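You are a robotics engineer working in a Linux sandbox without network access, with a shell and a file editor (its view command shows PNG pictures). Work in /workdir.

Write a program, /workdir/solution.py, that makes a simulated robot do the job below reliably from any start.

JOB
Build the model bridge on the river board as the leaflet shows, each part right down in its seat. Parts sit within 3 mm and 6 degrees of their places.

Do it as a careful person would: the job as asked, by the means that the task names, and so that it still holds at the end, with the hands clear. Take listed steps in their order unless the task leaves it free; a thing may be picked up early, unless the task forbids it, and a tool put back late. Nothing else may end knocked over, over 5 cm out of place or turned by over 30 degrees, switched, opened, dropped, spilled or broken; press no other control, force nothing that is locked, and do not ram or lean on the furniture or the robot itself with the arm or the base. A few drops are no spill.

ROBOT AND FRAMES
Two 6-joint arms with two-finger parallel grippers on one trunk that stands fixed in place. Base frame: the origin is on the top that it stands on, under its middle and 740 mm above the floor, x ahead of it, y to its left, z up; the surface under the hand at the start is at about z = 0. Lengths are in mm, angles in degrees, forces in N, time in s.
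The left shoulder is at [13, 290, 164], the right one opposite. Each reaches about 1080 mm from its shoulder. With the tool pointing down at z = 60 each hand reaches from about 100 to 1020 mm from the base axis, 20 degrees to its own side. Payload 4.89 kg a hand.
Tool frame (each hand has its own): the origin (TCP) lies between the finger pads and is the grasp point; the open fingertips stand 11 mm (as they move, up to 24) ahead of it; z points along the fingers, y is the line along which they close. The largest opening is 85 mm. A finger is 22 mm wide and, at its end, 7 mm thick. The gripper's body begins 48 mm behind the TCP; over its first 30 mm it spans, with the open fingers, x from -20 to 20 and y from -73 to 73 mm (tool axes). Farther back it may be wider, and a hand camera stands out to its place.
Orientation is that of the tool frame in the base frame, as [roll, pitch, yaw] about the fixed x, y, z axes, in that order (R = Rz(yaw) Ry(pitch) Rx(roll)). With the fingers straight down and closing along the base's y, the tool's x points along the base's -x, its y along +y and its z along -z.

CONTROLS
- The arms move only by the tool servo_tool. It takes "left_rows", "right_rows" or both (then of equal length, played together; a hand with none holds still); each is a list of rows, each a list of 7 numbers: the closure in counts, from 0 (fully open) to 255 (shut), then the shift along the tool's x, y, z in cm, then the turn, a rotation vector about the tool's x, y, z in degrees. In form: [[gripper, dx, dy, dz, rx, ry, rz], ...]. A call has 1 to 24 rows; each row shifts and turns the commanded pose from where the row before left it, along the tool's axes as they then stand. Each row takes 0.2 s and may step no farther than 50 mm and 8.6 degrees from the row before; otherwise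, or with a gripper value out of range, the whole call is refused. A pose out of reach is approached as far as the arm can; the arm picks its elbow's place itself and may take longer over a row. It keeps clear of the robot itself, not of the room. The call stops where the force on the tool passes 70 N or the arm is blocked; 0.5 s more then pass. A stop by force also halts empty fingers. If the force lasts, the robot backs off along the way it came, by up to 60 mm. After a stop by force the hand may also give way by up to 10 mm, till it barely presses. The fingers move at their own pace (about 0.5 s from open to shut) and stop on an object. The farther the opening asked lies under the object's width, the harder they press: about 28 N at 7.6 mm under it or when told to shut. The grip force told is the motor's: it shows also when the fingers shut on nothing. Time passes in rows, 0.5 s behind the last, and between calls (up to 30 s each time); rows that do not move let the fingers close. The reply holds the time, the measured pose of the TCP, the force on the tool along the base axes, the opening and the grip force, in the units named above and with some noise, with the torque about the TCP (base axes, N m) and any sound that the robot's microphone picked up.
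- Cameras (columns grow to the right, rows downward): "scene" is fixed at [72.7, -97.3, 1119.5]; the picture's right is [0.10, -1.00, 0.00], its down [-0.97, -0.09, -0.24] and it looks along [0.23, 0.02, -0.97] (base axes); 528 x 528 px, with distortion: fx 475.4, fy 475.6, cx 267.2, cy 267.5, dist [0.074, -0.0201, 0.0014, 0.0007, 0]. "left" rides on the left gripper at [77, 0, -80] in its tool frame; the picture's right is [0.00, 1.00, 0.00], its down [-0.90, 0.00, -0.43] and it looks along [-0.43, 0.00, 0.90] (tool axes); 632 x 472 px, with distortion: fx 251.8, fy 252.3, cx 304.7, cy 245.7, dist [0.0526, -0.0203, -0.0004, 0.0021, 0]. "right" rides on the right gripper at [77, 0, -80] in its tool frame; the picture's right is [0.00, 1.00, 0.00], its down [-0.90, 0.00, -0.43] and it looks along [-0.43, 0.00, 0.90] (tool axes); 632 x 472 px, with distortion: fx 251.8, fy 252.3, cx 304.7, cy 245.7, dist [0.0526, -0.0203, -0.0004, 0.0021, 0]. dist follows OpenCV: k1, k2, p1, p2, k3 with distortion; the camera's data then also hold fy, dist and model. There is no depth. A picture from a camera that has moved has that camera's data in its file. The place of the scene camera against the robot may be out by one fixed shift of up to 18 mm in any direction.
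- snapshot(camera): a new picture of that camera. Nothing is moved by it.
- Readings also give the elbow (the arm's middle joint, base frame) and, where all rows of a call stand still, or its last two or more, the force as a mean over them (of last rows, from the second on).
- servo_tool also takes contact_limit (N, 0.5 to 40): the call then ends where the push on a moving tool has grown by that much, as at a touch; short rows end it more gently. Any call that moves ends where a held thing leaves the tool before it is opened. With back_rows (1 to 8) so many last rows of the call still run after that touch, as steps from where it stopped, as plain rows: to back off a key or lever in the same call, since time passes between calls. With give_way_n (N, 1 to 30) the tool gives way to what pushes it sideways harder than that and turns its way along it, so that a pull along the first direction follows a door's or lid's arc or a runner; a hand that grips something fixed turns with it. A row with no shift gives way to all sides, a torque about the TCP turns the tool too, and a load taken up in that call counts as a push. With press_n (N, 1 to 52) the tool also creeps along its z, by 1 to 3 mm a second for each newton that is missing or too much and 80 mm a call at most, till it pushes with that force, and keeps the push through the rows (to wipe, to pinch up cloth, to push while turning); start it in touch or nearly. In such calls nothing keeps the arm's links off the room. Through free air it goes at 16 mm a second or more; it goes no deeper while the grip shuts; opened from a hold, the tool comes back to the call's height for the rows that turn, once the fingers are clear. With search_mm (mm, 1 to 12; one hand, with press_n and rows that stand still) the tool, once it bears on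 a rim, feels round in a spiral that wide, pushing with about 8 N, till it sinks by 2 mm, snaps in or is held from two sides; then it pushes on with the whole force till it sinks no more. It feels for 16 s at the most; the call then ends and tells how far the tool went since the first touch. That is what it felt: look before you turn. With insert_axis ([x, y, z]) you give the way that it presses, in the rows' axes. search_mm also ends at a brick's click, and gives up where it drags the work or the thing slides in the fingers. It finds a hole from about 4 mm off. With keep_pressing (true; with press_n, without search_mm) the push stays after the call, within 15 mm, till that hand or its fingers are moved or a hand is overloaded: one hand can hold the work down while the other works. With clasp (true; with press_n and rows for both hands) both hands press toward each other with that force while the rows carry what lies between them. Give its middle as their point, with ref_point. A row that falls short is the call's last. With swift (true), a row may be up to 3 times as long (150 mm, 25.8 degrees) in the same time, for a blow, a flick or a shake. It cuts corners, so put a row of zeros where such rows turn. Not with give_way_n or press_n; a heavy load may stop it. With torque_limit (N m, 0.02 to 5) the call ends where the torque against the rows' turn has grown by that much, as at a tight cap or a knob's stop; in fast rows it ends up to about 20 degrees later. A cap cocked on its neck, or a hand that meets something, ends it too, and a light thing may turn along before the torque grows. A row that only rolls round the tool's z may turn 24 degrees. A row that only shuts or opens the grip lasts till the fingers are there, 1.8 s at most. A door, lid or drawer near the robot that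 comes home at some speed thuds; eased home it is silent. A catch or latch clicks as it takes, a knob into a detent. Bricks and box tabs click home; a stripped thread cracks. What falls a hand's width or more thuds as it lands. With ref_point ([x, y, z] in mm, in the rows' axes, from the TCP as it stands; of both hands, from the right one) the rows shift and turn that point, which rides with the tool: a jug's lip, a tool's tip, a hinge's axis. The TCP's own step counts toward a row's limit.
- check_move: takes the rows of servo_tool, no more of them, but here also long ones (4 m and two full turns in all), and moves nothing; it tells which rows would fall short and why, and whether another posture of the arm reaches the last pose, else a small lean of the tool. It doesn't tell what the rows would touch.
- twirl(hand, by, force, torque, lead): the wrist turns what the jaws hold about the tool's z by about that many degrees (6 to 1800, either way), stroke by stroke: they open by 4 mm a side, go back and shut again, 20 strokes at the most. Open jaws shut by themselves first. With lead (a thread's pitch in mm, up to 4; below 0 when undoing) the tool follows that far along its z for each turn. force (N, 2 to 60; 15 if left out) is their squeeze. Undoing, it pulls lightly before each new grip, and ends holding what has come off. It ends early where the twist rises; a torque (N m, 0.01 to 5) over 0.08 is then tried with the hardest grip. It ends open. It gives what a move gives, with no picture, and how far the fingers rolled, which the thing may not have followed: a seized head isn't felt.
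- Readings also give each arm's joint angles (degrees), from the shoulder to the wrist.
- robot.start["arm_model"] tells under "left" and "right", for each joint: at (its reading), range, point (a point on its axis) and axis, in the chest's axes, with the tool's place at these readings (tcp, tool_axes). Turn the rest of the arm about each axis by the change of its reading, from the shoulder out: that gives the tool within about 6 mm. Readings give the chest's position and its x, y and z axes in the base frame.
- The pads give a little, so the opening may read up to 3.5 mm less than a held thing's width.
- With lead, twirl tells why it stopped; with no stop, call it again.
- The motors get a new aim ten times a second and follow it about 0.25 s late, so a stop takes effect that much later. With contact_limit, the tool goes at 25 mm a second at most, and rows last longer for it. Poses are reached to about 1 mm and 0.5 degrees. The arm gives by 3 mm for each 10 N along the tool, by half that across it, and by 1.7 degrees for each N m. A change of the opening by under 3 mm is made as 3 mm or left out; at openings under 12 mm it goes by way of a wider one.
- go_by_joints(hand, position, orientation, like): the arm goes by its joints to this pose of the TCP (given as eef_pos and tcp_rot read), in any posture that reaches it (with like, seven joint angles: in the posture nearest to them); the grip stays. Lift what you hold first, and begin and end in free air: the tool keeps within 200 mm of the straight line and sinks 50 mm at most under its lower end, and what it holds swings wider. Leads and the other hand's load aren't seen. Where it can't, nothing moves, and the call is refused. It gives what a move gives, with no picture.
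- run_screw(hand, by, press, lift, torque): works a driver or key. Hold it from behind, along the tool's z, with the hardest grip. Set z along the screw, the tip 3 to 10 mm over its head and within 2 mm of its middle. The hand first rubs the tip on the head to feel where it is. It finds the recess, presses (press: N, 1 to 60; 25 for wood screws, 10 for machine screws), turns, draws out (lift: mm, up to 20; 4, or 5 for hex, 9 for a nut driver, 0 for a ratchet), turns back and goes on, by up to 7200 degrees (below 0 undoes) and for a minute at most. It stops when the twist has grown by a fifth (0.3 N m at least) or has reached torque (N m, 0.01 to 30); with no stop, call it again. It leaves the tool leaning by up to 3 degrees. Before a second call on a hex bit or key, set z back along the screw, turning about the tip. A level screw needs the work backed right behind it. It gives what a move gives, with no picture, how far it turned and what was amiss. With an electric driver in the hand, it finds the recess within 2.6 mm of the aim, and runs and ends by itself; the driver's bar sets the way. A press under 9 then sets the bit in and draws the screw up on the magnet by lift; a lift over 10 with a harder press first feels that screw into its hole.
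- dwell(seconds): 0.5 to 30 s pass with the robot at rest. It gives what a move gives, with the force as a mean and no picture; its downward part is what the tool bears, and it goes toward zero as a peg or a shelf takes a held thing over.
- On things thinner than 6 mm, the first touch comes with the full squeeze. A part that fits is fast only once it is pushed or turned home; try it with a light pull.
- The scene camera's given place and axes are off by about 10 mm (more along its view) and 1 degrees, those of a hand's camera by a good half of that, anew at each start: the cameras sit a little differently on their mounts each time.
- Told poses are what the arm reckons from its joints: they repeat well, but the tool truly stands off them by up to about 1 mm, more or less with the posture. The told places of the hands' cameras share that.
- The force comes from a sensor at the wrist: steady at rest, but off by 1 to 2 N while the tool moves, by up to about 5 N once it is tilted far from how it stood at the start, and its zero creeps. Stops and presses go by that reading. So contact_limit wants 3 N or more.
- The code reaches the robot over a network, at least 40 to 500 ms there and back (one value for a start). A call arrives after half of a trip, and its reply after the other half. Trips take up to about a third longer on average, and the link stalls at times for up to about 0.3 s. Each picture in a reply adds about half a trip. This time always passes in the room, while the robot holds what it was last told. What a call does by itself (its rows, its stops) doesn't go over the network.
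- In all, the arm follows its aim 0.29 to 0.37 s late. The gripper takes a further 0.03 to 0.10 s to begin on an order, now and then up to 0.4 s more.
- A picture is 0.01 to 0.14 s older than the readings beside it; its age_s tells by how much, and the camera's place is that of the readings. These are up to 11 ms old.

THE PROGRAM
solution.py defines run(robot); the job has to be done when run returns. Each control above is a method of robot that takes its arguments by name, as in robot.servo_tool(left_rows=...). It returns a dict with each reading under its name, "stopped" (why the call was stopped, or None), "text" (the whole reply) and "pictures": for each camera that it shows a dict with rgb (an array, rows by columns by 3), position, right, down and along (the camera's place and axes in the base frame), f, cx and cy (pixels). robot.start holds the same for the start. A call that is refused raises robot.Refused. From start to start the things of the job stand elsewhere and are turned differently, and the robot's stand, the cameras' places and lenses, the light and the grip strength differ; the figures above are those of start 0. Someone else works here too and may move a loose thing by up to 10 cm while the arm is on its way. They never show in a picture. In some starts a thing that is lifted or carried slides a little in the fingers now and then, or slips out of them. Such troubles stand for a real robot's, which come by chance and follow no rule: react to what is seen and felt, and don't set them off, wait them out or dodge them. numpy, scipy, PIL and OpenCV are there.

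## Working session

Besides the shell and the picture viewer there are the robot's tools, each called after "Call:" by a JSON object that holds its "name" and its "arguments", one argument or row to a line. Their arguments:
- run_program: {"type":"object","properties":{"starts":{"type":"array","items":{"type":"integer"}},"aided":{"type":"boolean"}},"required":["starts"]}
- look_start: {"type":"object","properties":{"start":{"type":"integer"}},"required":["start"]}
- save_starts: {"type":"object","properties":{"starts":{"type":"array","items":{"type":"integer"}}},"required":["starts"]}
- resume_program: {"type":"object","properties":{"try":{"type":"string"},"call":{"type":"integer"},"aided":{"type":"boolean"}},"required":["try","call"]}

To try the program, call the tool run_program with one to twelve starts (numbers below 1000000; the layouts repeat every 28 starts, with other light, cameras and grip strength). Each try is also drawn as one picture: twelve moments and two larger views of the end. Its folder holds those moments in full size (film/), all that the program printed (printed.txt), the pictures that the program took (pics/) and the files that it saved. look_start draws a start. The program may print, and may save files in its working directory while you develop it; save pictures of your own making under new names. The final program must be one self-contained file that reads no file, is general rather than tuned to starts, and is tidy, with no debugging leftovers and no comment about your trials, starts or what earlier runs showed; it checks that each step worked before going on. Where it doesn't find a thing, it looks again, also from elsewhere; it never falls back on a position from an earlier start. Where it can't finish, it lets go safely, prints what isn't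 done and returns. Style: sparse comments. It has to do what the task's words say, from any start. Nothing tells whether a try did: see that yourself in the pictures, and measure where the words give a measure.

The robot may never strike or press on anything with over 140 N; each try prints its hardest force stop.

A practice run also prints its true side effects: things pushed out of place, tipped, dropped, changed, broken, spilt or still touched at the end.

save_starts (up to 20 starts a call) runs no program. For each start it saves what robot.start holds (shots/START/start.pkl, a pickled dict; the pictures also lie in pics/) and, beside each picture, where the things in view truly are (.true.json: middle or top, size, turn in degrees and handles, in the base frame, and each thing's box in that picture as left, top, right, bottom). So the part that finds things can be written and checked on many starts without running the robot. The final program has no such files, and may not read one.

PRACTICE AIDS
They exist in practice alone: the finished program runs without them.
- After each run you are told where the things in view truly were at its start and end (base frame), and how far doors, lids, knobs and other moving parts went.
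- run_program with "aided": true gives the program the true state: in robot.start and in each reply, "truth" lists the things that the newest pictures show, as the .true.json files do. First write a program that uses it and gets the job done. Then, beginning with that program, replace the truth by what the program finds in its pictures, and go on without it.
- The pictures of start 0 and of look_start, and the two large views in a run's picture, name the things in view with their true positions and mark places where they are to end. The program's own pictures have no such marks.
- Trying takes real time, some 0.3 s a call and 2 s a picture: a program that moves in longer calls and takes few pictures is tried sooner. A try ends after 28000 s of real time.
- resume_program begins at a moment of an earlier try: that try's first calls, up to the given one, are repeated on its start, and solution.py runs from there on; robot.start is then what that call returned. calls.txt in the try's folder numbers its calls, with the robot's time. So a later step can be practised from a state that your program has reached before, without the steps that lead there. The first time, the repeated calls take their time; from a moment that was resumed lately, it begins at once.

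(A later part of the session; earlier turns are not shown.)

```bash
cd /workdir; python3 -c "
import cv2, numpy as np
ims=[cv2.imread(f'shots/{i}/pics/000_scene.png') for i in range(12,28)]
cv2.imwrite(f'v/scenes12.png', np.vstack([np.hstack(ims[r*4:r*4+4]) for r in range(4)]))
import json,pickle
# layout plots
W=420
tiles=[]
col={'river board':(0,160,0),'bridge pier':(120,170,200),'road ramp':(90,90,90),'road deck':(0,0,0),'bridge truss':(0,0,255),'cross beam':(0,190,255),'leaflet':(255,0,255),'truss holder':(60,120,200)}
for i in range(28):
    T={}
    for c in ('scene','left','right'):
        for t in json.load(open(f'shots/{i}/pics/000_{c}.true.json'))['things']:
            T[(t['name'],tuple(t['centre']))]=t
    d=pickle.load(open(f'shots/{i}/start.pkl','rb'))
    im=np.full((270,W,3),255,np.uint8)
    P=lambda x,y:(int(W/2-y*0.25),int(210-x*0.25))
    for t in T.values():
        a=np.radians(t['yaw']);u=np.array([np.cos(a),np.sin(a)]);v=np.array([-u[1],u[0]]);c=np.array(t['centre'][:2])
        pts=[P(*(c+u*sx*t['size'][0]/2+v*sy*t['size'][1]/2)) for sx,sy in((1,1),(1,-1),(-1,-1),(-1,1))]
        cv2.polylines(im,[np.array(pts)],True,col.get(t['name'],(255,128,0)),1,cv2.LINE_AA)
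    for y in (420,-420): cv2.circle(im,P(60,y),22,(200,150,100),1)
    cv2.circle(im,P(0,0),12,(200,150,100),1)
    for h in('left','right'): cv2.drawMarker(im,P(*d[h+'_eef_pos'][:2]),(255,0,0),cv2.MARKER_CROSS,8)
    cv2.putText(im,f'{i} n={len(T)}',(5,15),0,0.5,(0,0,0));cv2.rectangle(im,(0,0),(W-1,269),(0,0,0))
    tiles.append(im)
    print(i,d['left_eef_pos'],d['left_tcp_rot'],d['right_eef_pos'],d['right_tcp_rot'],d['pictures']['scene']['position'],d['pictures']['scene']['f'],d['pictures']['left']['f'],d['pictures']['left']['rgb'].shape,d['chest position'],d['arm_model']['left']['point'][0])
cv2.imwrite('v/lay.png',np.vstack([np.hstack(tiles[r*4:r*4+4]) for r in range(7)]))
"
```

```text
0 [552.1, 100.0, 306.9] [-180.0, 0.0, -179.9] [477.5, -428.5, 276.9] [180.0, 0.0, -179.9] [  72.7  -97.3 1119.5] 475.4 251.8 (472, 632, 3) [-0.1, -0.1, 164.0] [60.0, 420.0, 0.0]
1 [388.8, -5.4, 343.1] [-180.0, 0.0, 180.0] [454.4, -488.3, 270.7] [179.9, 0.0, -180.0] [ -40.4   86.3 1120. ] 517.8 251.8 (472, 632, 3) [0.1, 0.1, 164.1] [60.0, 420.0, 0.0]
2 [388.0, -24.0, 336.0] [-180.0, 0.0, -179.9] [496.3, -609.4, 255.1] [180.0, 0.1, -180.0] [-291.1 -778.7  732.7] 470.2 251.8 (472, 632, 3) [0.1, 0.1, 164.0] [60.0, 420.0, 0.0]
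3 [475.1, 3.2, 286.9] [-180.0, 0.0, -179.9] [430.8, -506.8, 248.5] [-179.9, 0.1, -179.9] [   5.8 -270.8 1035.5] 527.8 251.8 (472, 632, 3) [-0.0, 0.1, 163.9] [60.0, 420.0, 0.0]
4 [474.6, -4.2, 279.3] [-180.0, 0.0, 180.0] [481.7, -479.4, 302.7] [180.0, 0.1, -180.0] [  6.  762.3 775. ] 576.5 251.8 (472, 632, 3) [0.1, -0.0, 164.1] [60.0, 420.0, 0.0]
5 [538.3, 158.1, 336.8] [180.0, 0.1, 180.0] [456.0, -326.4, 273.9] [180.0, 0.0, -179.9] [-196.7 -146.8 1375.6] 705.5 251.8 (472, 632, 3) [0.1, 0.1, 163.9] [60.0, 420.0, 0.0]
6 [560.5, 23.1, 325.5] [180.0, 0.0, -180.0] [457.4, -476.8, 293.6] [-180.0, 0.0, 180.0] [-57.1 716.8 709.7] 595.8 251.8 (472, 632, 3) [0.0, -0.0, 163.9] [60.0, 420.0, 0.0]
7 [560.4, 29.0, 318.5] [180.0, 0.0, -179.9] [413.5, -448.6, 297.4] [180.0, 0.0, -180.0] [  66.6 -288.  1038.8] 573.7 251.8 (472, 632, 3) [0.1, 0.1, 163.8] [60.0, 420.0, 0.0]
8 [561.0, -19.4, 310.6] [-179.9, 0.0, 180.0] [599.3, -483.7, 317.7] [180.0, 0.0, -179.9] [   5.7   38.5 1087.6] 518.2 251.8 (472, 632, 3) [-0.0, -0.1, 164.1] [60.0, 420.0, 0.0]
9 [560.2, 32.9, 332.3] [-180.0, 0.0, -179.9] [576.4, -499.9, 344.6] [-180.0, 0.1, -179.8] [  17.1   21.  1204.7] 455.2 251.8 (472, 632, 3) [-0.0, -0.0, 164.1] [60.0, 420.0, 0.0]
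10 [385.0, -51.4, 321.7] [180.0, 0.0, -180.0] [470.0, -544.8, 280.3] [180.0, 0.1, -180.0] [ -33.9   69.3 1137.8] 490.7 251.8 (472, 632, 3) [0.0, 0.0, 164.1] [60.0, 420.0, 0.0]
11 [558.1, -60.7, 307.1] [-180.0, 0.0, -179.9] [505.5, -554.5, 270.6] [-180.0, 0.0, 179.7] [ -73.  -820.8  721.5] 406.9 251.8 (472, 632, 3) [0.0, 0.1, 164.0] [60.0, 420.0, 0.0]
12 [474.8, -6.4, 265.5] [-180.0, 0.0, -179.9] [466.1, -473.1, 303.0] [180.0, 0.0, -180.0] [ 16.9 797.2 678.6] 564.3 251.8 (472, 632, 3) [0.1, -0.1, 164.0] [60.0, 420.0, 0.0]
13 [552.6, -96.0, 271.2] [-179.9, 0.0, -180.0] [402.1, -463.6, 301.9] [-179.9, 0.0, -179.8] [ -96.4 -951.2  866.9] 505.1 251.8 (472, 632, 3) [-0.0, 0.1, 163.9] [60.0, 420.0, 0.0]
14 [618.0, 18.2, 264.3] [-180.0, 0.0, -180.0] [473.4, -424.9, 288.3] [180.0, 0.0, -180.0] [  61.7  -93.2 1053.9] 527.8 251.8 (472, 632, 3) [-0.1, -0.0, 164.0] [60.0, 420.0, 0.0]
15 [475.1, -7.3, 298.9] [180.0, 0.0, -179.9] [482.4, -583.6, 282.9] [-179.9, 0.0, -180.0] [ -59.8  122.2 1130.7] 521.4 251.8 (472, 632, 3) [-0.1, 0.1, 164.0] [60.0, 420.0, 0.0]
16 [640.6, 94.6, 284.2] [180.0, 0.0, 180.0] [543.5, -332.2, 261.9] [-180.0, 0.0, -180.0] [  15.7   13.4 1101. ] 464.4 251.8 (472, 632, 3) [0.0, -0.1, 163.9] [60.0, 420.0, 0.0]
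17 [467.6, -83.7, 323.8] [-180.0, 0.0, -179.9] [392.0, -487.5, 242.6] [180.0, 0.0, -180.0] [  53.6   -8.4 1113.7] 467.4 251.8 (472, 632, 3) [-0.0, 0.1, 163.9] [60.0, 420.0, 0.0]
18 [636.8, 294.8, 271.0] [-180.0, 0.0, -180.0] [520.8, -208.8, 343.9] [-180.0, -0.1, 180.0] [  -8.3 -100.9 1000.8] 569.9 251.8 (472, 632, 3) [0.0, 0.0, 164.0] [60.0, 420.0, 0.0]
19 [559.3, -45.5, 319.8] [180.0, 0.0, 180.0] [520.0, -586.3, 242.9] [-179.8, 0.1, -179.8] [-144.6 1163.4  585.2] 705.5 251.8 (472, 632, 3) [0.0, -0.0, 164.1] [60.0, 420.0, 0.0]
20 [542.6, 142.4, 326.3] [-179.9, 0.0, 180.0] [550.9, -256.0, 264.1] [-180.0, 0.0, 180.0] [-257.1 1006.4  866.8] 705.5 251.8 (472, 632, 3) [0.0, 0.1, 164.2] [60.0, 420.0, 0.0]
21 [558.6, 51.3, 243.0] [180.0, -0.1, -179.9] [525.2, -589.3, 261.7] [-179.8, 0.0, -179.9] [ -233.6 -1174.5   859.8] 566.4 251.8 (472, 632, 3) [-0.0, 0.1, 164.0] [60.0, 420.0, 0.0]
22 [387.8, -25.1, 342.4] [180.0, 0.0, 180.0] [474.8, -501.8, 266.3] [-179.9, 0.0, -179.9] [-145.6  786.3  705.3] 623.5 251.8 (472, 632, 3) [0.1, 0.1, 164.1] [60.0, 420.0, 0.0]
23 [428.1, 523.9, 317.0] [180.0, -0.1, 180.0] [437.5, -411.6, 331.8] [-179.8, 0.1, -179.9] [ -89.6 -723.5 1177.6] 663.2 251.8 (472, 632, 3) [0.0, 0.1, 164.1] [60.0, 420.0, 0.0]
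24 [461.6, 443.3, 303.8] [-180.0, 0.0, -179.9] [377.2, -509.4, 297.6] [-179.9, 0.0, -179.9] [  39.3  153.6 1120.1] 509.9 251.8 (472, 632, 3) [0.1, -0.0, 164.2] [60.0, 420.0, 0.0]
25 [612.0, 41.8, 264.5] [-180.0, 0.0, -179.9] [583.3, -534.6, 251.1] [-180.0, 0.0, -180.0] [ 55.  978.8 420. ] 628.3 251.8 (472, 632, 3) [0.1, 0.2, 164.0] [60.0, 420.0, 0.0]
26 [474.2, -5.2, 245.1] [-179.8, 0.0, -179.8] [206.4, -928.2, 272.9] [-180.0, 0.0, -180.0] [-22.7 101.2 944. ] 398.5 251.8 (472, 632, 3) [0.1, -0.0, 163.8] [60.0, 420.0, 0.0]
27 [560.2, 1.0, 343.6] [179.9, 0.0, 180.0] [405.7, -439.5, 277.4] [179.9, -0.1, -179.9] [-132.5 -522.   914.6] 475.4 251.8 (472, 632, 3) [0.0, 0.1, 163.9] [60.0, 420.0, 0.0]
```

View /workdir/v/scenes12.png

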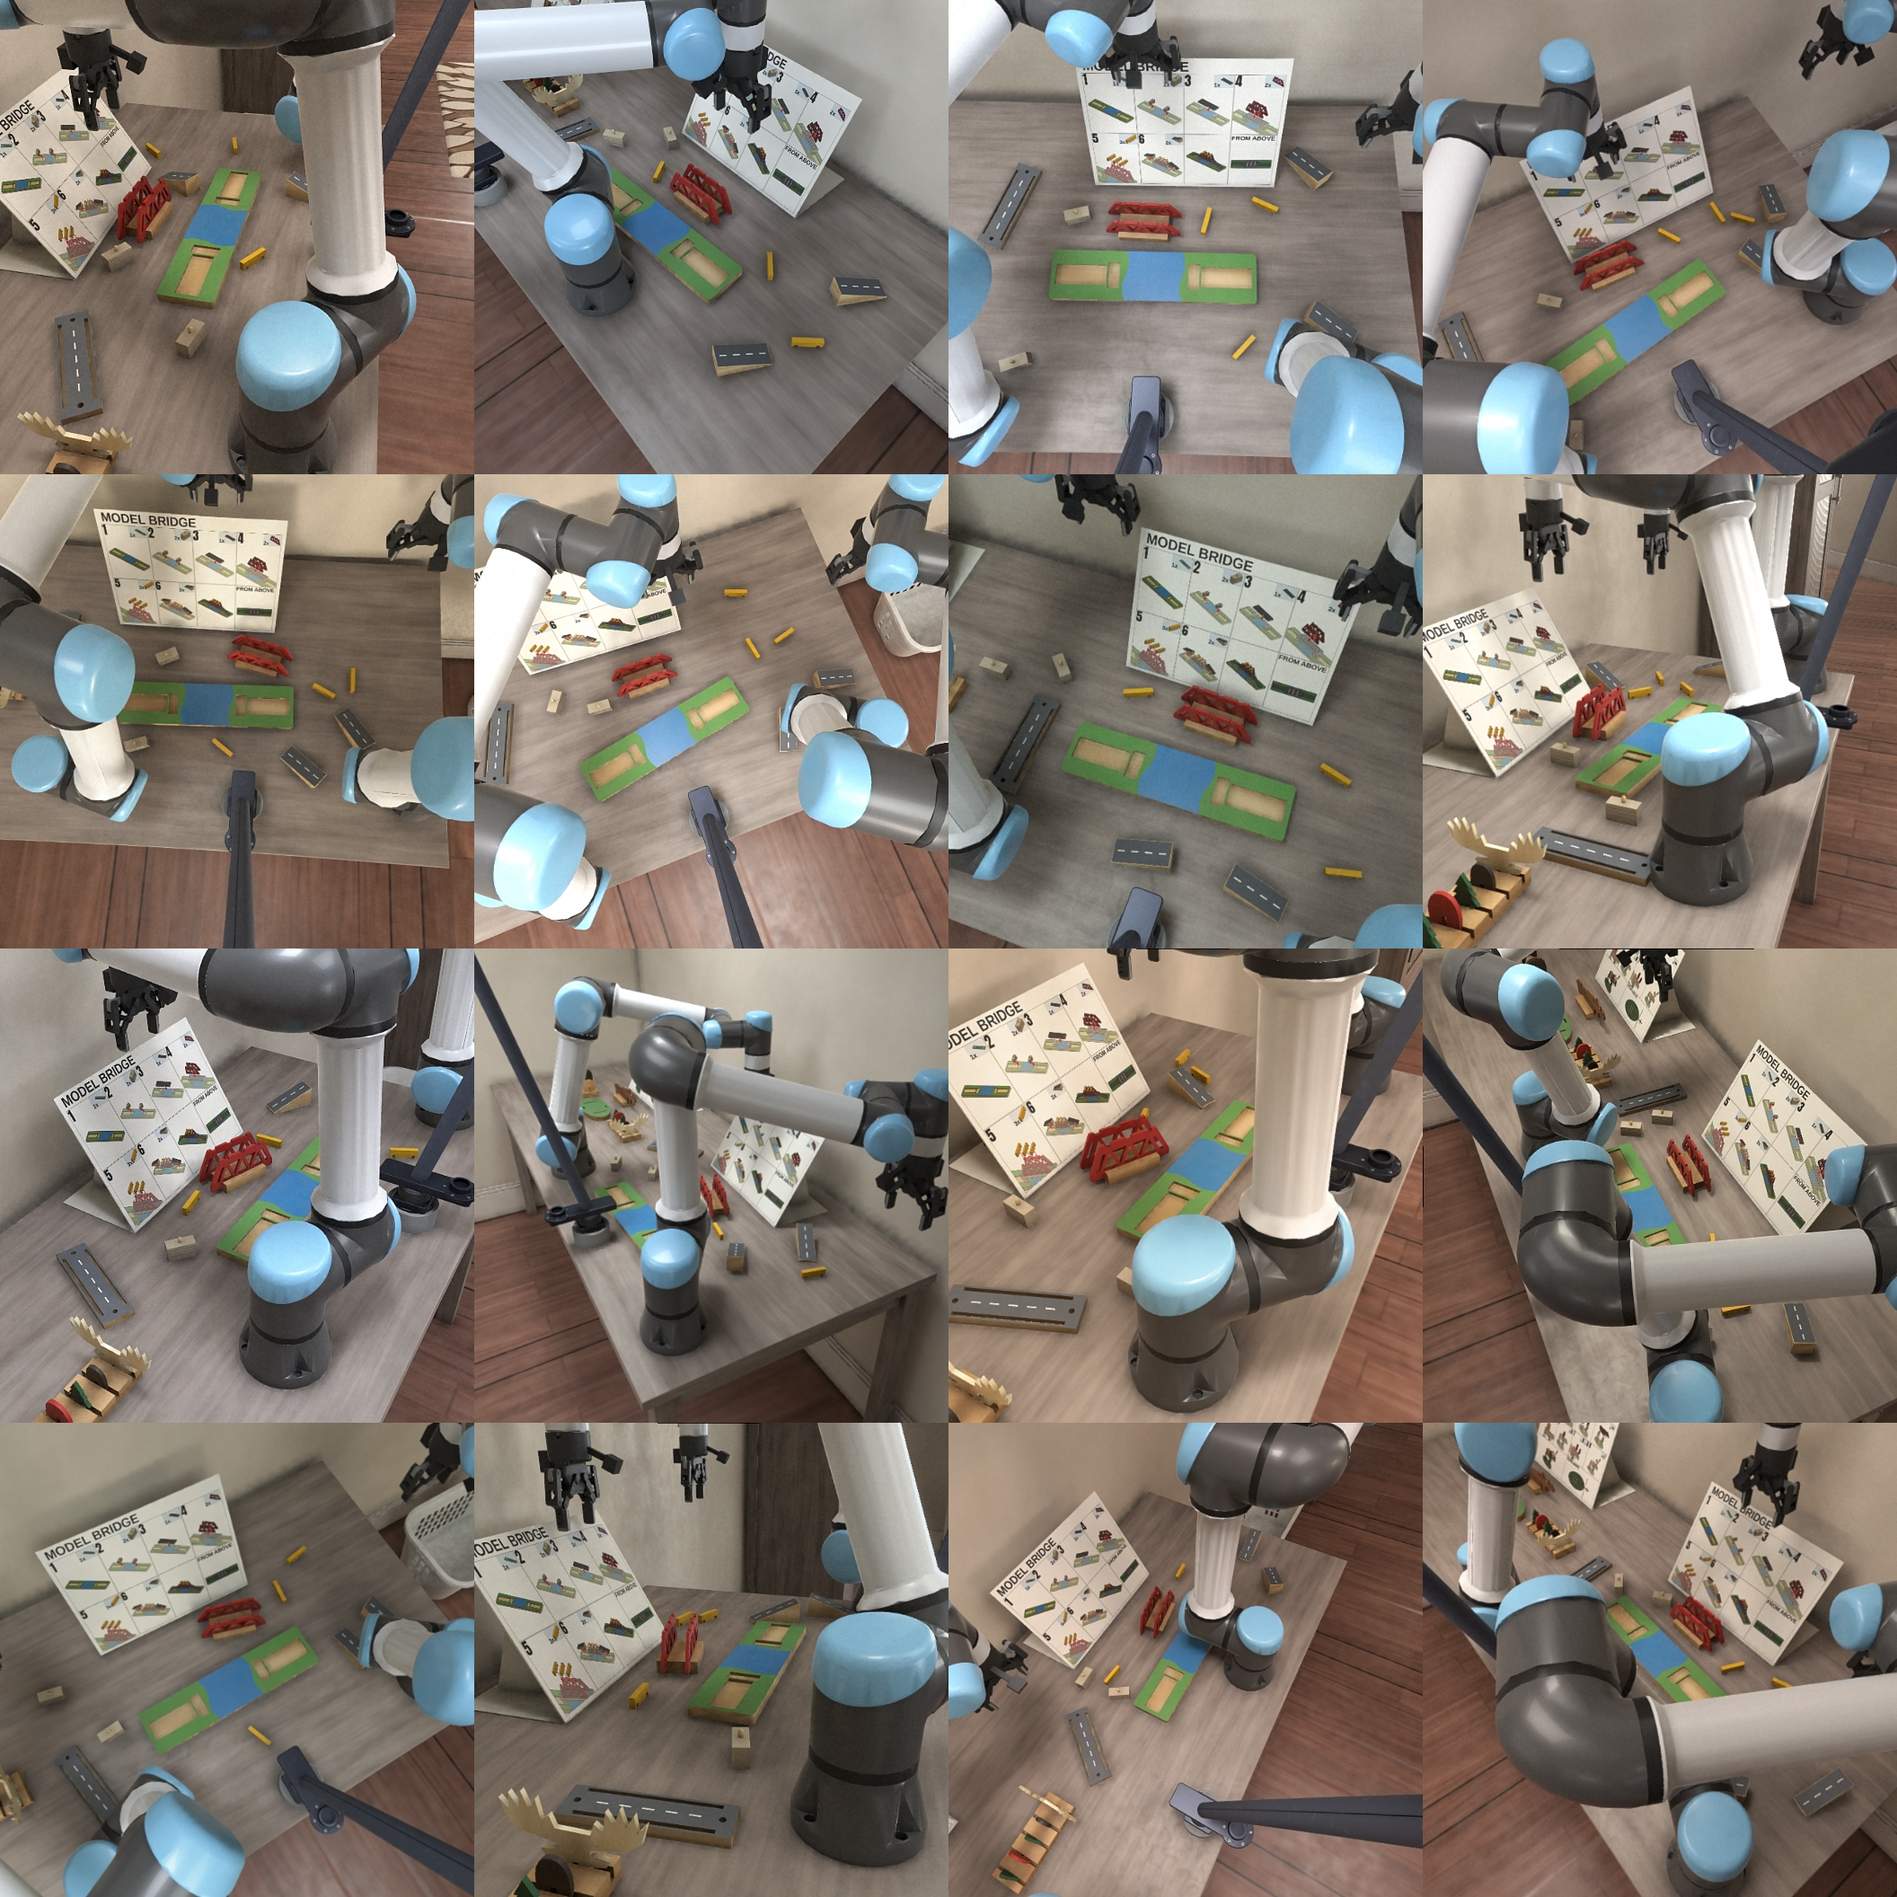

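View /workdir/v/lay.png

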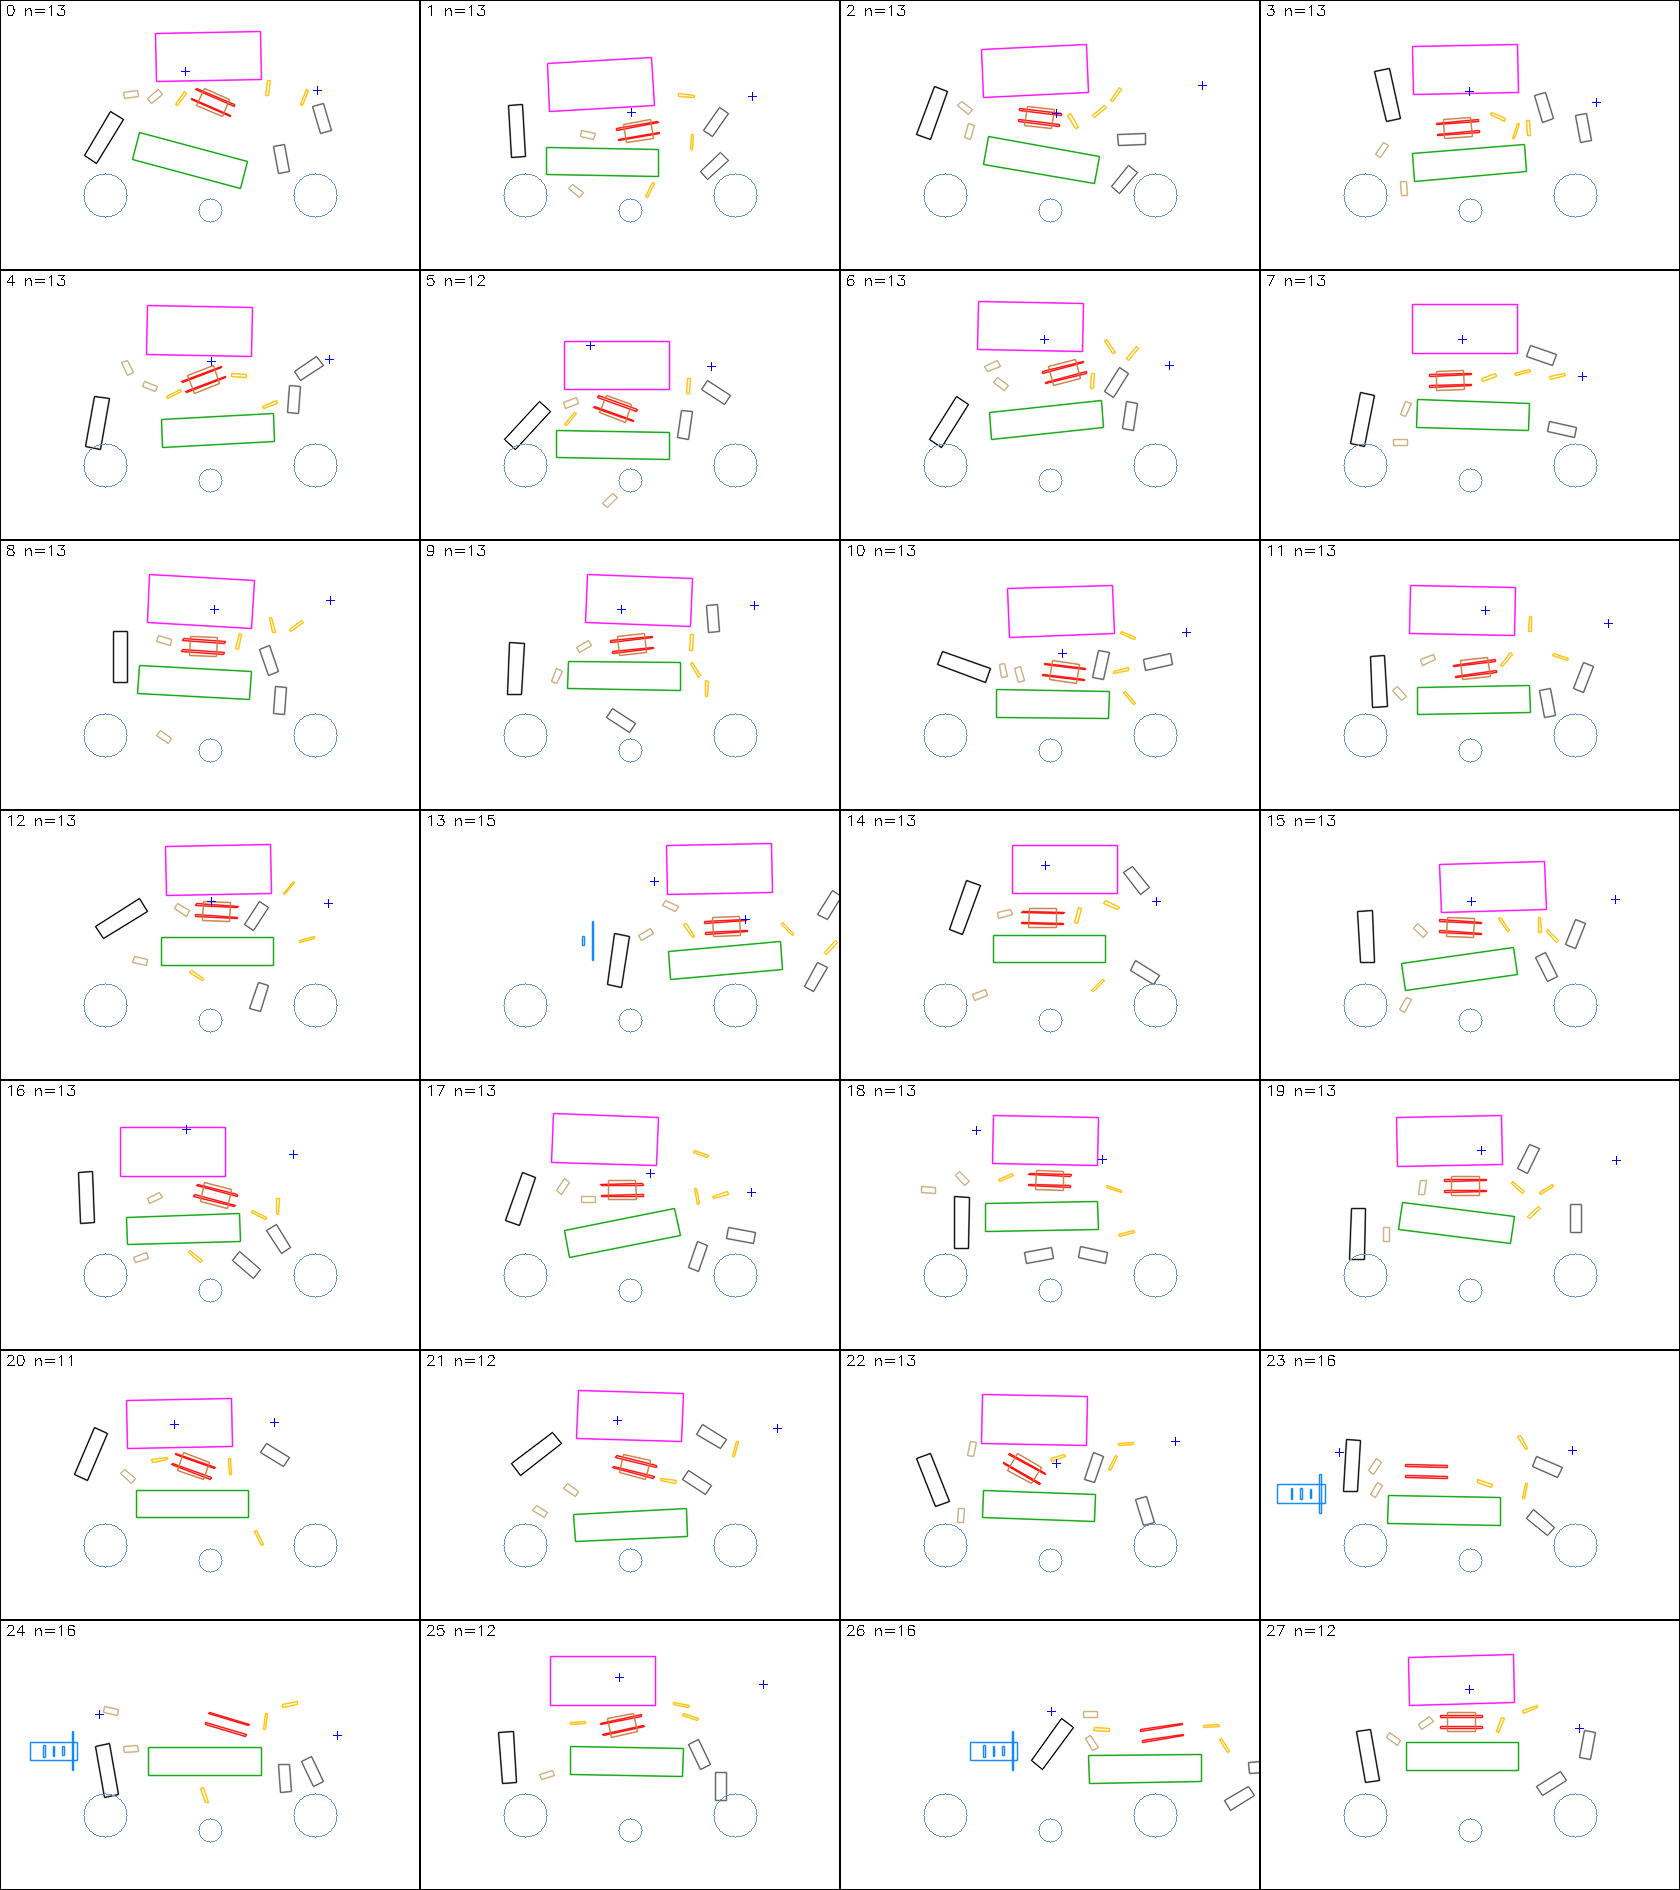

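```bash
cd /workdir; cat > solution.py <<'EOF'
import numpy as np, pickle, os, time, sys
from scipy.spatial.transform import Rotation as Rot

def pose(r, h):
    T = np.eye(4); T[:3,:3] = Rot.from_euler('xyz', r[h+'_tcp_rot'], degrees=True).as_matrix(); T[:3,3] = r[h+'_eef_pos']; return T
def down(x,y,z,yaw=0,tilt=0):
    T=np.eye(4); T[:3,:3]=Rot.from_euler('z',yaw,degrees=True).as_matrix()@np.diag([-1.,1,-1])@Rot.from_euler('y',tilt,degrees=True).as_matrix(); T[:3,3]=x,y,z; return T
def rows(A,B,g,mm=45,deg=8):
    rv=Rot.from_matrix(A[:3,:3].T@B[:3,:3]).as_rotvec()
    n=max(1,int(np.ceil(max(np.linalg.norm(B[:3,3]-A[:3,3])/mm,np.degrees(np.linalg.norm(rv))/deg))))
    R=A[:3,:3]; out=[]
    for i in range(n):
        out.append([g,*(R.T@(B[:3,3]-A[:3,3])/n/10),*np.degrees(rv/n)])
        R=R@Rot.from_rotvec(rv/n).as_matrix()
    return [[float(x) for x in r] for r in out]
def run(robot):
    print(os.getcwd(), os.listdir('.'), os.path.exists('/workdir/shots'), [a for a in dir(robot) if a[0]!='_'])
    st={'r':robot.start}; log=[]
    def go(h,B,g=0):
        rs=rows(pose(st['r'],h),B,g)
        for i in range(0,len(rs),24):
            t=time.time()
            st['r']=r=robot.servo_tool(**{h+'_rows':rs[i:i+24]})
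            print('go',h,B[:3,3],'->',r[h+'_eef_pos'],r[h+'_tcp_rot'],r['stopped'],list(r.get('pictures',{})),'t',r['t'],'real %.1f'%(time.time()-t))
        return r
    def snap(h):
        t=time.time(); r=robot.snapshot(camera=h); log.append(r); print('snap',len(log)-1,list(r),'real %.1f'%(time.time()-t)); return r
    r=go('left',down(400,150,300)); print(r['text'])
    r=snap('left'); print(r['text'])
    for T in (down(300,420,20),down(260,420,20),down(230,420,20),down(200,420,20),down(0,0,20),down(1100,420,20),down(477,-428,277)):
        r=robot.check_move(left_rows=rows(pose(st['r'],'left'),T,0,1e4,1e4)); print(T[:3,3],{k:v for k,v in r.items()})
    go('left',down(330,250,150)); snap('left')
    go('left',down(440,250,80)); snap('left')
    go('left',down(440,260,60,0,-25)); snap('left')
    go('left',down(400,250,200)); 
    go('left',down(330,400,120,-31)); snap('left')
    go('left',down(330,300,250,0));
    go('left',down(200,80,260,0,25)); snap('left')
    go('left',down(240,200,110,0,25)); snap('left')
    go('left',down(330,20,130,-23,-20)); snap('left')
    go('left',down(400,0,140,-23,15)); snap('left')
    go('left',down(400,0,200,60,0));
    go('left',down(430,-10,130,67,15)); snap('left')
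    go('right',down(450,-380,70,0,0)); snap('right')
    go('right',down(450,-380,150,70,0));
    go('right',down(450,-380,40,70,-20)); snap('right')
    go('right',down(450,-380,150,70,0));
    go('right',down(366,-448,90,106,-20)); snap('right')
    go('right',down(400,-448,120,16,20)); snap('right')
    pickle.dump(log,open('log.pkl','wb'))
EOF
```

```text
(no output)
```

Call:
{"name": "run_program", "arguments": {
  "starts": [0],
  "aided": true
}}

```text
start 0: the program ran to its end; ended at 39 s after 40 calls; force stops 0; side effects: none; picture: runs/003_start0/film.png
truly, at the start (base frame, mm): river board middle [198.0, 80.0, 10.0], turned 75.0 degrees; bridge pier middle [454.0, 220.0, 23.0], turned -143.0 degrees; road ramp middle [203.0, -286.0, 24.0], turned 10.0 degrees; bridge pier middle [461.0, 317.0, 23.0], turned -171.0 degrees; road ramp middle [366.0, -448.0, 24.0], turned 16.0 degrees; road deck middle [290.0, 425.0, 7.0], turned -31.0 degrees; bridge truss middle [410.0, -4.0, 48.0], turned -113.0 degrees; bridge truss middle [451.0, -21.0, 48.0], turned -113.0 degrees; cross beam middle [445.0, 116.0, 10.0], turned -127.0 degrees; cross beam middle [450.0, -378.0, 10.0], turned -112.0 degrees; cross beam middle [488.0, -232.0, 10.0], turned -99.0 degrees; leaflet middle [615.0, 6.0, 133.0], turned -89.0 degrees; truss holder middle [430.0, -13.0, 13.0], turned -113.0 degrees
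truly, at the end (base frame, mm): river board middle [198.0, 80.0, 10.0], turned 75.0 degrees; road ramp middle [203.0, -286.0, 24.0], turned 10.0 degrees; bridge pier middle [461.0, 317.0, 23.0], turned -171.0 degrees; road ramp middle [366.0, -448.0, 24.0], turned 16.0 degrees; road deck middle [290.0, 425.0, 7.0], turned -31.0 degrees; bridge truss middle [410.0, -4.0, 48.0], turned -113.0 degrees; bridge truss middle [451.0, -21.0, 48.0], turned -113.0 degrees; cross beam middle [445.0, 116.0, 10.0], turned -127.0 degrees; cross beam middle [450.0, -378.0, 10.0], turned -112.0 degrees; cross beam middle [488.0, -232.0, 10.0], turned -99.0 degrees; truss holder middle [430.0, -13.0, 13.0], turned -113.0 degrees; leaflet middle [615.0, 6.0, 133.0], turned -89.0 degrees
'stopped', 'text', 'taken', 'truth', 'pictures'] real 2.1
go left [440. 250.  80.] -> [440.2, 249.5, 79.0] [179.9, -0.5, 179.6] None [] t 6.0 real 1.1
snap 2 ['stopped', 'text', 'taken', 'truth', 'pictures'] real 2.1
go left [440. 260.  60.] -> [440.1, 260.6, 60.9] [179.9, 25.2, -179.9] None [] t 7.8 real 1.7
snap 3 ['stopped', 'text', 'taken', 'truth', 'pictures'] real 1.8
go left [400. 250. 200.] -> [399.2, 250.1, 199.8] [180.0, 0.3, 180.0] None [] t 9.6 real 1.3
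go left [330. 400. 120.] -> [330.0, 399.1, 120.0] [-179.8, 0.2, 149.1] None [] t 11.3 real 1.4
snap 4 ['stopped', 'text', 'taken', 'truth', 'pictures'] real 2.8
go left [330. 300. 250.] -> [330.2, 300.7, 249.8] [179.6, -0.4, 180.0] None [] t 13.1 real 1.3
go left [200.  80. 260.] -> [200.0, 79.1, 260.3] [179.8, -24.8, -179.8] None [] t 15.0 real 1.6
snap 5 ['stopped', 'text', 'taken', 'truth', 'pictures'] real 2.2
go left [240. 200. 110.] -> [240.0, 199.4, 108.8] [-179.3, -25.3, 179.7] None [] t 16.9 real 1.5
snap 6 ['stopped', 'text', 'taken', 'truth', 'pictures'] real 2.2
go left [330.  20. 130.] -> [329.6, 19.4, 129.8] [179.7, 19.7, 156.7] None [] t 19.3 real 1.8
snap 7 ['stopped', 'text', 'taken', 'truth', 'pictures'] real 1.5
go left [400.   0. 140.] -> [399.9, 1.1, 140.8] [179.8, -14.5, 157.0] None [] t 21.2 real 1.4
snap 8 ['stopped', 'text', 'taken', 'truth', 'pictures'] real 1.5
go left [400.   0. 200.] -> [399.9, -0.7, 199.3] [179.9, -0.5, -119.9] None [] t 24.4 real 2.2
go left [430. -10. 130.] -> [430.4, -9.9, 129.8] [179.9, -14.6, -113.3] None [] t 25.8 real 1.9
snap 9 ['stopped', 'text', 'taken', 'truth', 'pictures'] real 1.5
go right [ 450. -380.   70.] -> [449.7, -380.1, 70.2] [180.0, -0.1, -179.9] None [] t 27.7 real 1.5
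snap 10 ['stopped', 'text', 'taken', 'truth', 'pictures'] real 1.5
go right [ 450. -380.  150.] -> [449.3, -380.0, 149.9] [180.0, 0.1, -110.1] None [] t 30.5 real 1.9
go right [ 450. -380.   40.] -> [450.6, -380.9, 39.9] [-179.7, 19.8, -109.9] None [] t 31.8 real 1.8
snap 11 ['stopped', 'text', 'taken', 'truth', 'pictures'] real 1.8
go right [ 450. -380.  150.] -> [449.3, -379.6, 150.5] [-179.8, 0.3, -110.2] None [] t 33.4 real 1.1
go right [ 366. -448.   90.] -> [366.7, -449.0, 90.8] [180.0, 20.2, -73.9] None [] t 35.3 real 1.5
snap 12 ['stopped', 'text', 'taken', 'truth', 'pictures'] real 1.9
go right [ 400. -448.  120.] -> [399.7, -447.0, 119.6] [-179.8, -20.4, -164.1] None [] t 38.9 real 2.5
snap 13 ['stopped', 'text', 'taken', 'truth', 'pictures'] real 2.3
```

```bash
cd /workdir; ls -R runs/003_start0 | head -60; head -c 7000 runs/003_start0/printed.txt; head -20 runs/003_start0/calls.txt
```

```text
runs/003_start0:
calls.txt
film
film.png
log.pkl
pics
printed.txt
solution.py

runs/003_start0/film:
00_0s.png
01_6s.png
02_6s.png
03_11s.png
04_17s.png
05_17s.png
06_24s.png
07_24s.png
08_30s.png
09_39s.png
10_39s.png
11_39s.png

runs/003_start0/pics:
000_left.json
000_left.png
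000_right.json
000_right.png
000_scene.json
000_scene.png
002_left.json
002_left.png
011_left.json
011_left.png
014_left.json
014_left.png
016_left.json
016_left.png
020_left.json
020_left.png
023_left.json
023_left.png
026_left.json
026_left.png
028_left.json
028_left.png
030_left.json
030_left.png
034_left.json
034_left.png
036_right.json
036_right.png
040_right.json
040_right.png
043_right.json
043_right.png
046_right.json
046_right.png
/workdir/runs/003_start0 ['.link', 'solution.py', 'printed.txt', 'pics'] True ['Refused', 'start']
go left [400. 150. 300.] -> [399.9, 150.0, 299.7] [-179.9, 0.2, -179.9] None [] t 1.5 real 1.2
t: 1.5
left_eef_pos: [399.9, 150.0, 299.7]
left_tcp_rot: [-179.9, 0.2, -179.9]
left_wrist_force: [-0.1, -0.1, -0.2]
left_moment: [0.0, -0.01, 0.03]
left_finger_gap: 85.2
left_grip_force: 0.0
left_joint angles: [20.5, -10.6, 0.0, 106.5, 96.1, 90.0, 20.6]
left_elbow: [-14.8, 441.0, 582.2]
right_eef_pos: [477.5, -428.4, 276.8]
right_tcp_rot: [180.0, 0.0, -179.9]
right_wrist_force: [0.2, -0.1, 0.0]
right_moment: [0.01, 0.03, 0.0]
right_finger_gap: 85.2
right_grip_force: 0.1
right_joint angles: [-19.9, -12.5, 0.0, 111.3, 98.7, 90.0, -20.0]
right_elbow: [-24.0, -382.0, 578.8]
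left joints allow a turn about the tool's z of: [190.0, -150.0]
chest position: [-0.1, -0.1, 164.0]
chest axes: [[1.0, 0.0001, 0.0], [-0.0001, 1.0, 0.0], [0.0, 0.0, 1.0]]
snap 0 ['stopped', 'text', 'taken', 'truth', 'pictures'] real 1.7
taken
[300. 420.  20.] {'stopped': None, 'text': "left hand would fall short: row 1 (row 1: the arm would meet the robot's body; short by 17.0 mm and 0.0 degrees; no clear posture reaches the last pose from here; it does with the tool turned by [-15.0, 0.0, 0.0] degrees about the base axes)", 'left hand would fall short': "row 1 (row 1: the arm would meet the robot's body; short by 17.0 mm and 0.0 degrees; no clear posture reaches the last pose from here; it does with the tool turned by [-15.0, 0.0, 0.0] degrees about the base axes)", 'truth': [{'name': 'river board', 'centre': [198.0, 80.0, 10.0], 'size': [450.0, 110.0, 20.0], 'yaw': 75.0, 'tilt': 0, 'foot_top_z': [0.0, 20.0]}, {'name': 'bridge pier', 'centre': [454.0, 220.0, 23.0], 'size': [24.0, 56.0, 46.0], 'yaw': -143.0, 'tilt': 0, 'foot_top_z': [0.0, 46.0]}, {'name': 'road ramp', 'centre': [203.0, -286.0, 24.0], 'size': [110.0, 44.0, 48.0], 'yaw': 10.0, 'tilt': 0, 'foot_top_z': [0.0, 48.0]}, {'name': 'bridge pier', 'centre': [461.0, 317.0, 23.0], 'size': [24.0, 56.0, 46.0], 'yaw': -171.0, 'tilt': 0, 'foot_top_z': [0.0, 46.0]}, {'name': 'road ramp', 'centre': [366.0, -448.0, 24.0], 'size': [110.0, 44.0, 48.0], 'yaw': 16.0, 'tilt': 0, 'foot_top_z': [0.0, 48.0]}, {'name': 'road deck', 'centre': [290.0, 425.0, 7.0], 'size': [206.0, 58.0, 14.0], 'yaw': -31.0, 'tilt': 0, 'foot_top_z': [0.0, 14.0]}, {'name': 'bridge truss', 'centre': [410.0, -4.0, 48.0], 'size': [168.0, 6.0, 72.0], 'yaw': -113.0, 'tilt': 0, 'foot_top_z': [12.0, 84.0]}, {'name': 'bridge truss', 'centre': [451.0, -21.0, 48.0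], 'size': [168.0, 6.0, 72.0], 'yaw': -113.0, 'tilt': 0, 'foot_top_z': [12.0, 84.0]}, {'name': 'cross beam', 'centre': [445.0, 116.0, 10.0], 'size': [10.0, 62.0, 20.0], 'yaw': -127.0, 'tilt': 0, 'foot_top_z': [0.0, 20.0]}, {'name': 'cross beam', 'centre': [450.0, -378.0, 10.0], 'size': [10.0, 62.0, 20.0], 'yaw': -112.0, 'tilt': 0, 'foot_top_z': [0.0, 20.0]}, {'name': 'cross beam', 'centre': [488.0, -232.0, 10.0], 'size': [10.0, 62.0, 20.0], 'yaw': -99.0, 'tilt': 0, 'foot_top_z': [0.0, 20.0]}, {'name': 'truss holder', 'centre': [430.0, -13.0, 13.0], 'size': [110.0, 76.0, 26.0], 'yaw': -113.0, 'tilt': 0, 'foot_top_z': [0.0, 26.0]}, {'name': 'leaflet', 'centre': [615.0, 6.0, 133.0], 'size': [420.0, 193.0, 265.0], 'yaw': -89.0, 'tilt': 0, 'foot_top_z': [0.0, 265.0]}], 'pictures': {}}
[260. 420.  20.] {'stopped': None, 'text': "left hand would fall short: row 1 (row 1: the arm would meet the robot's body; short by 53.0 mm and 0.0 degrees; another posture of the arm reaches the last pose)", 'left hand would fall short': "row 1 (row 1: the arm would meet the robot's body; short by 53.0 mm and 0.0 degrees; another posture of the arm reaches the last pose)", 'truth': [{'name': 'river board', 'centre': [198.0, 80.0, 10.0], 'size': [450.0, 110.0, 20.0], 'yaw': 75.0, 'tilt': 0, 'foot_top_z': [0.0, 20.0]}, {'name': 'bridge pier', 'centre': [454.0, 220.0, 23.0], 'size': [24.0, 56.0, 46.0], 'yaw': -143.0, 'tilt': 0, 'foot_top_z': [0.0, 46.0]}, {'name': 'road ramp', 'centre': [203.0, -286.0, 24.0], 'size': [110.0, 44.0, 48.0], 'yaw': 10.0, 'tilt': 0, 'foot_top_z': [0.0, 48.0]}, {'name': 'bridge pier', 'centre': [461.0, 317.0, 23.0], 'size': [24.0, 56.0, 46.0], 'yaw': -171.0, 'tilt': 0, 'foot_top_z': [0.0, 46.0]}, {'name': 'road ramp', 'centre': [366.0, -448.0, 24.0], 'size': [110.0, 44.0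, 48.0], 'yaw': 16.0, 'tilt': 0, 'foot_top_z': [0.0, 48.0]}, {'name': 'road deck', 'centre': [290.0, 425.0, 7.0], 'size': [206.0, 58.0, 14.0], 'yaw': -31.0, 'tilt': 0, 'foot_top_z': [0.0, 14.0]}, {'name': 'bridge truss', 'centre': [410.0, -4.0, 48.0], 'size': [168.0, 6.0, 72.0], 'yaw': -113.0, 'tilt': 0, 'foot_top_z': [12.0, 84.0]}, {'name': 'bridge truss', 'centre': [451.0, -21.0, 48.0], 'size': [168.0, 6.0, 72.0], 'yaw': -113.0, 'tilt': 0, 'foot_top_z': [12.0, 84.0]}, {'name': 'cross beam', 'centre': [445.0, 116.0, 10.0], 'size': [10.0, 62.0, 20.0], 'yaw': -127.0, 'tilt': 0, 'foot_top_z': [0.0, 20.0]}, {'name': 'cross beam', 'centre': [450.0, -378.0, 10.0], 'size': [10.0, 62.0, 20.0], 'yaw': -112.0, 'tilt': 0, 'foot_top_z': [0.0, 20.0]}, {'name': 'cross beam', 'centre': [488.0, -232.0, 10.0], 'size': [10.0, 62.0, 20.0], 'yaw': -99.0, 'tilt': 0, 'foot_top_z': [0.0, 20.0]}, {'name': 'truss holder', 'centre': [430.0, -13.0, 13.0], 'size': [110.0, 76.0, 26.0], 'yaw': -113.0, 'tilt': 0, 'foot_top_z': [0.0, 26.0]}, {'name': 'leaflet', 'centre': [615.0, 6.0, 133.0], 'size': [420.0, 193.0, 265.0], 'yaw': -89.0, 'tilt': 0, 'foot_top_z': [0.0, 265.0]}], 'pictures': {}}
[230. 420.  20.] {'stopped': None, 'text': "left hand would fall short: row 1 (row 1: the arm would meet the robot's body; short by 99.0 mm and 0.0 degrees; no clear posture reaches the last pose from here; it does with the tool turned by [-21.0, 21.0, 0.0] degrees about the base axes)", 'left hand would fall short': "row 1 (row 1: the arm would meet the robot's body; short by 99.0 mm and 0.0 degrees; no clear posture reaches the last pose from here; it does with the tool turned by [-21.0, 21.0, 0.0] degrees about the base axes)", 'truth': [{'name': 'river board', 'centre': [198.0, 80.0, 10.0], 'size': [450.0, 110.0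, 20.0], 'yaw': 75.0, 'tilt': 0, 'foot_top_z': [0.0, 20.0]}, {'name': 'bridge pier', 'centre': [454.0, 220.0, 23.0], 'size': [24.0, 56.0, 46.0], 'yaw': -143.0, 'tilt': 0, 'foot_top_z': [0.0, 46.0]}, {'name': 'road ramp', 'centre': [203.0, -286.0, 24.0], 'size': [110.0, 44.0, 48.0], 'yaw': 10.0, 'tilt': 0, 'foot_top_z': [0.0, 48.0]}, {'name': 'bridge pier', 'centre': [461.0, 317.0, 23.0], 'size': [24.0, 56.0, 46.0], 'yaw': -171.0, 'tilt': 0, 'foot_top_z': [0.0, 46.0]}, {'name': 'road ramp', 'centre': [366.0, -448.0, 24.0], 'size': [110.0, 44.0, 48.0], 'yaw': 16.0, 'tilt': 0, 'foot_top_z': [0.0, 48.0]}, {'name': 'road deck', 'centre': [290.0, 425.0, 7.0], 'size': [206.0, 58.0, 14.0], 'yaw': -31.0, 'tilt': 0, 'foot_top_z': [0.0, 14.0]}, {'name': 'bridge truss', 'centre': [410.0, -4.0, 48.0], 'size': [168.0, 6.0, 721 1.5 s servo_tool
2 1.7 s snapshot
3 1.9 s check_move
4 2.0 s check_move
5 2.1 s check_move
6 2.3 s check_move
7 2.4 s check_move
8 2.6 s check_move
9 2.7 s check_move
10 4.5 s servo_tool
11 4.6 s snapshot
12 6.0 s servo_tool
13 6.2 s snapshot
14 7.8 s servo_tool
15 7.9 s snapshot
16 9.6 s servo_tool
17 11.3 s servo_tool
18 11.4 s snapshot
19 13.1 s servo_tool
20 15.0 s servo_tool
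```

```bash
cd /workdir; cat > mont.py <<'EOF'
import sys,cv2,numpy as np
def mont(files,out,cols=3,scale=1.0):
    ims=[]
    for f in files:
        im=cv2.imread(f) if isinstance(f,str) else f.copy()
        if scale!=1: im=cv2.resize(im,None,fx=scale,fy=scale,interpolation=cv2.INTER_CUBIC if scale>1 else cv2.INTER_AREA)
        if isinstance(f,str): cv2.putText(im,f.split('/')[-1],(4,14),0,0.5,(0,255,255),1)
        ims.append(im)
    H=max(i.shape[0] for i in ims);W=max(i.shape[1] for i in ims)
    ims=[cv2.copyMakeBorder(i,0,H-i.shape[0],0,W-i.shape[1],0) for i in ims]
    while len(ims)%cols: ims.append(np.zeros_like(ims[0]))
    cv2.imwrite(out,np.vstack([np.hstack(ims[r:r+cols]) for r in range(0,len(ims),cols)]))
if __name__=='__main__':
    mont(sys.argv[4:],sys.argv[1],int(sys.argv[2]),float(sys.argv[3]))
EOF
cd runs/003_start0/pics; python3 /workdir/mont.py /workdir/v/m.png 3 1 0[1-4]*.png; cd ..; grep -o "^\[.*\] {'stopped': None, 'text': \"[^\"]*\"" printed.txt | tail -4; cat pics/014_left.json
```

```text
[260. 420.  20.] {'stopped': None, 'text': "left hand would fall short: row 1 (row 1: the arm would meet the robot's body; short by 53.0 mm and 0.0 degrees; another posture of the arm reaches the last pose)"
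[230. 420.  20.] {'stopped': None, 'text': "left hand would fall short: row 1 (row 1: the arm would meet the robot's body; short by 99.0 mm and 0.0 degrees; no clear posture reaches the last pose from here; it does with the tool turned by [-21.0, 21.0, 0.0] degrees about the base axes)"
[200. 420.  20.] {'stopped': None, 'text': "left hand would fall short: row 1 (row 1: the arm would meet the robot's body; short by 132.0 mm and 0.0 degrees; no clear posture reaches the last pose from here; it does with the tool turned by [0.0, 30.0, 0.0] degrees about the base axes)"
[ 0.  0. 20.] {'stopped': None, 'text': "left hand would fall short: row 1 (row 1: the arm would meet the robot's body; short by 104.0 mm and 0.0 degrees; no clear posture reaches the last pose from here)"
{"position": [363.5, 250.9, 159.3], "right": [0.0067, 1.0, 0.0041], "down": [0.9053, -0.0078, 0.4248], "along": [0.4248, 0.0008, -0.9053], "f": 251.8, "cx": 304.7, "cy": 245.7, "fy": 252.3, "dist": [0.0526, -0.0203, -0.0004, 0.0021, 0], "model": "radial", "age_s": 0.098}
```

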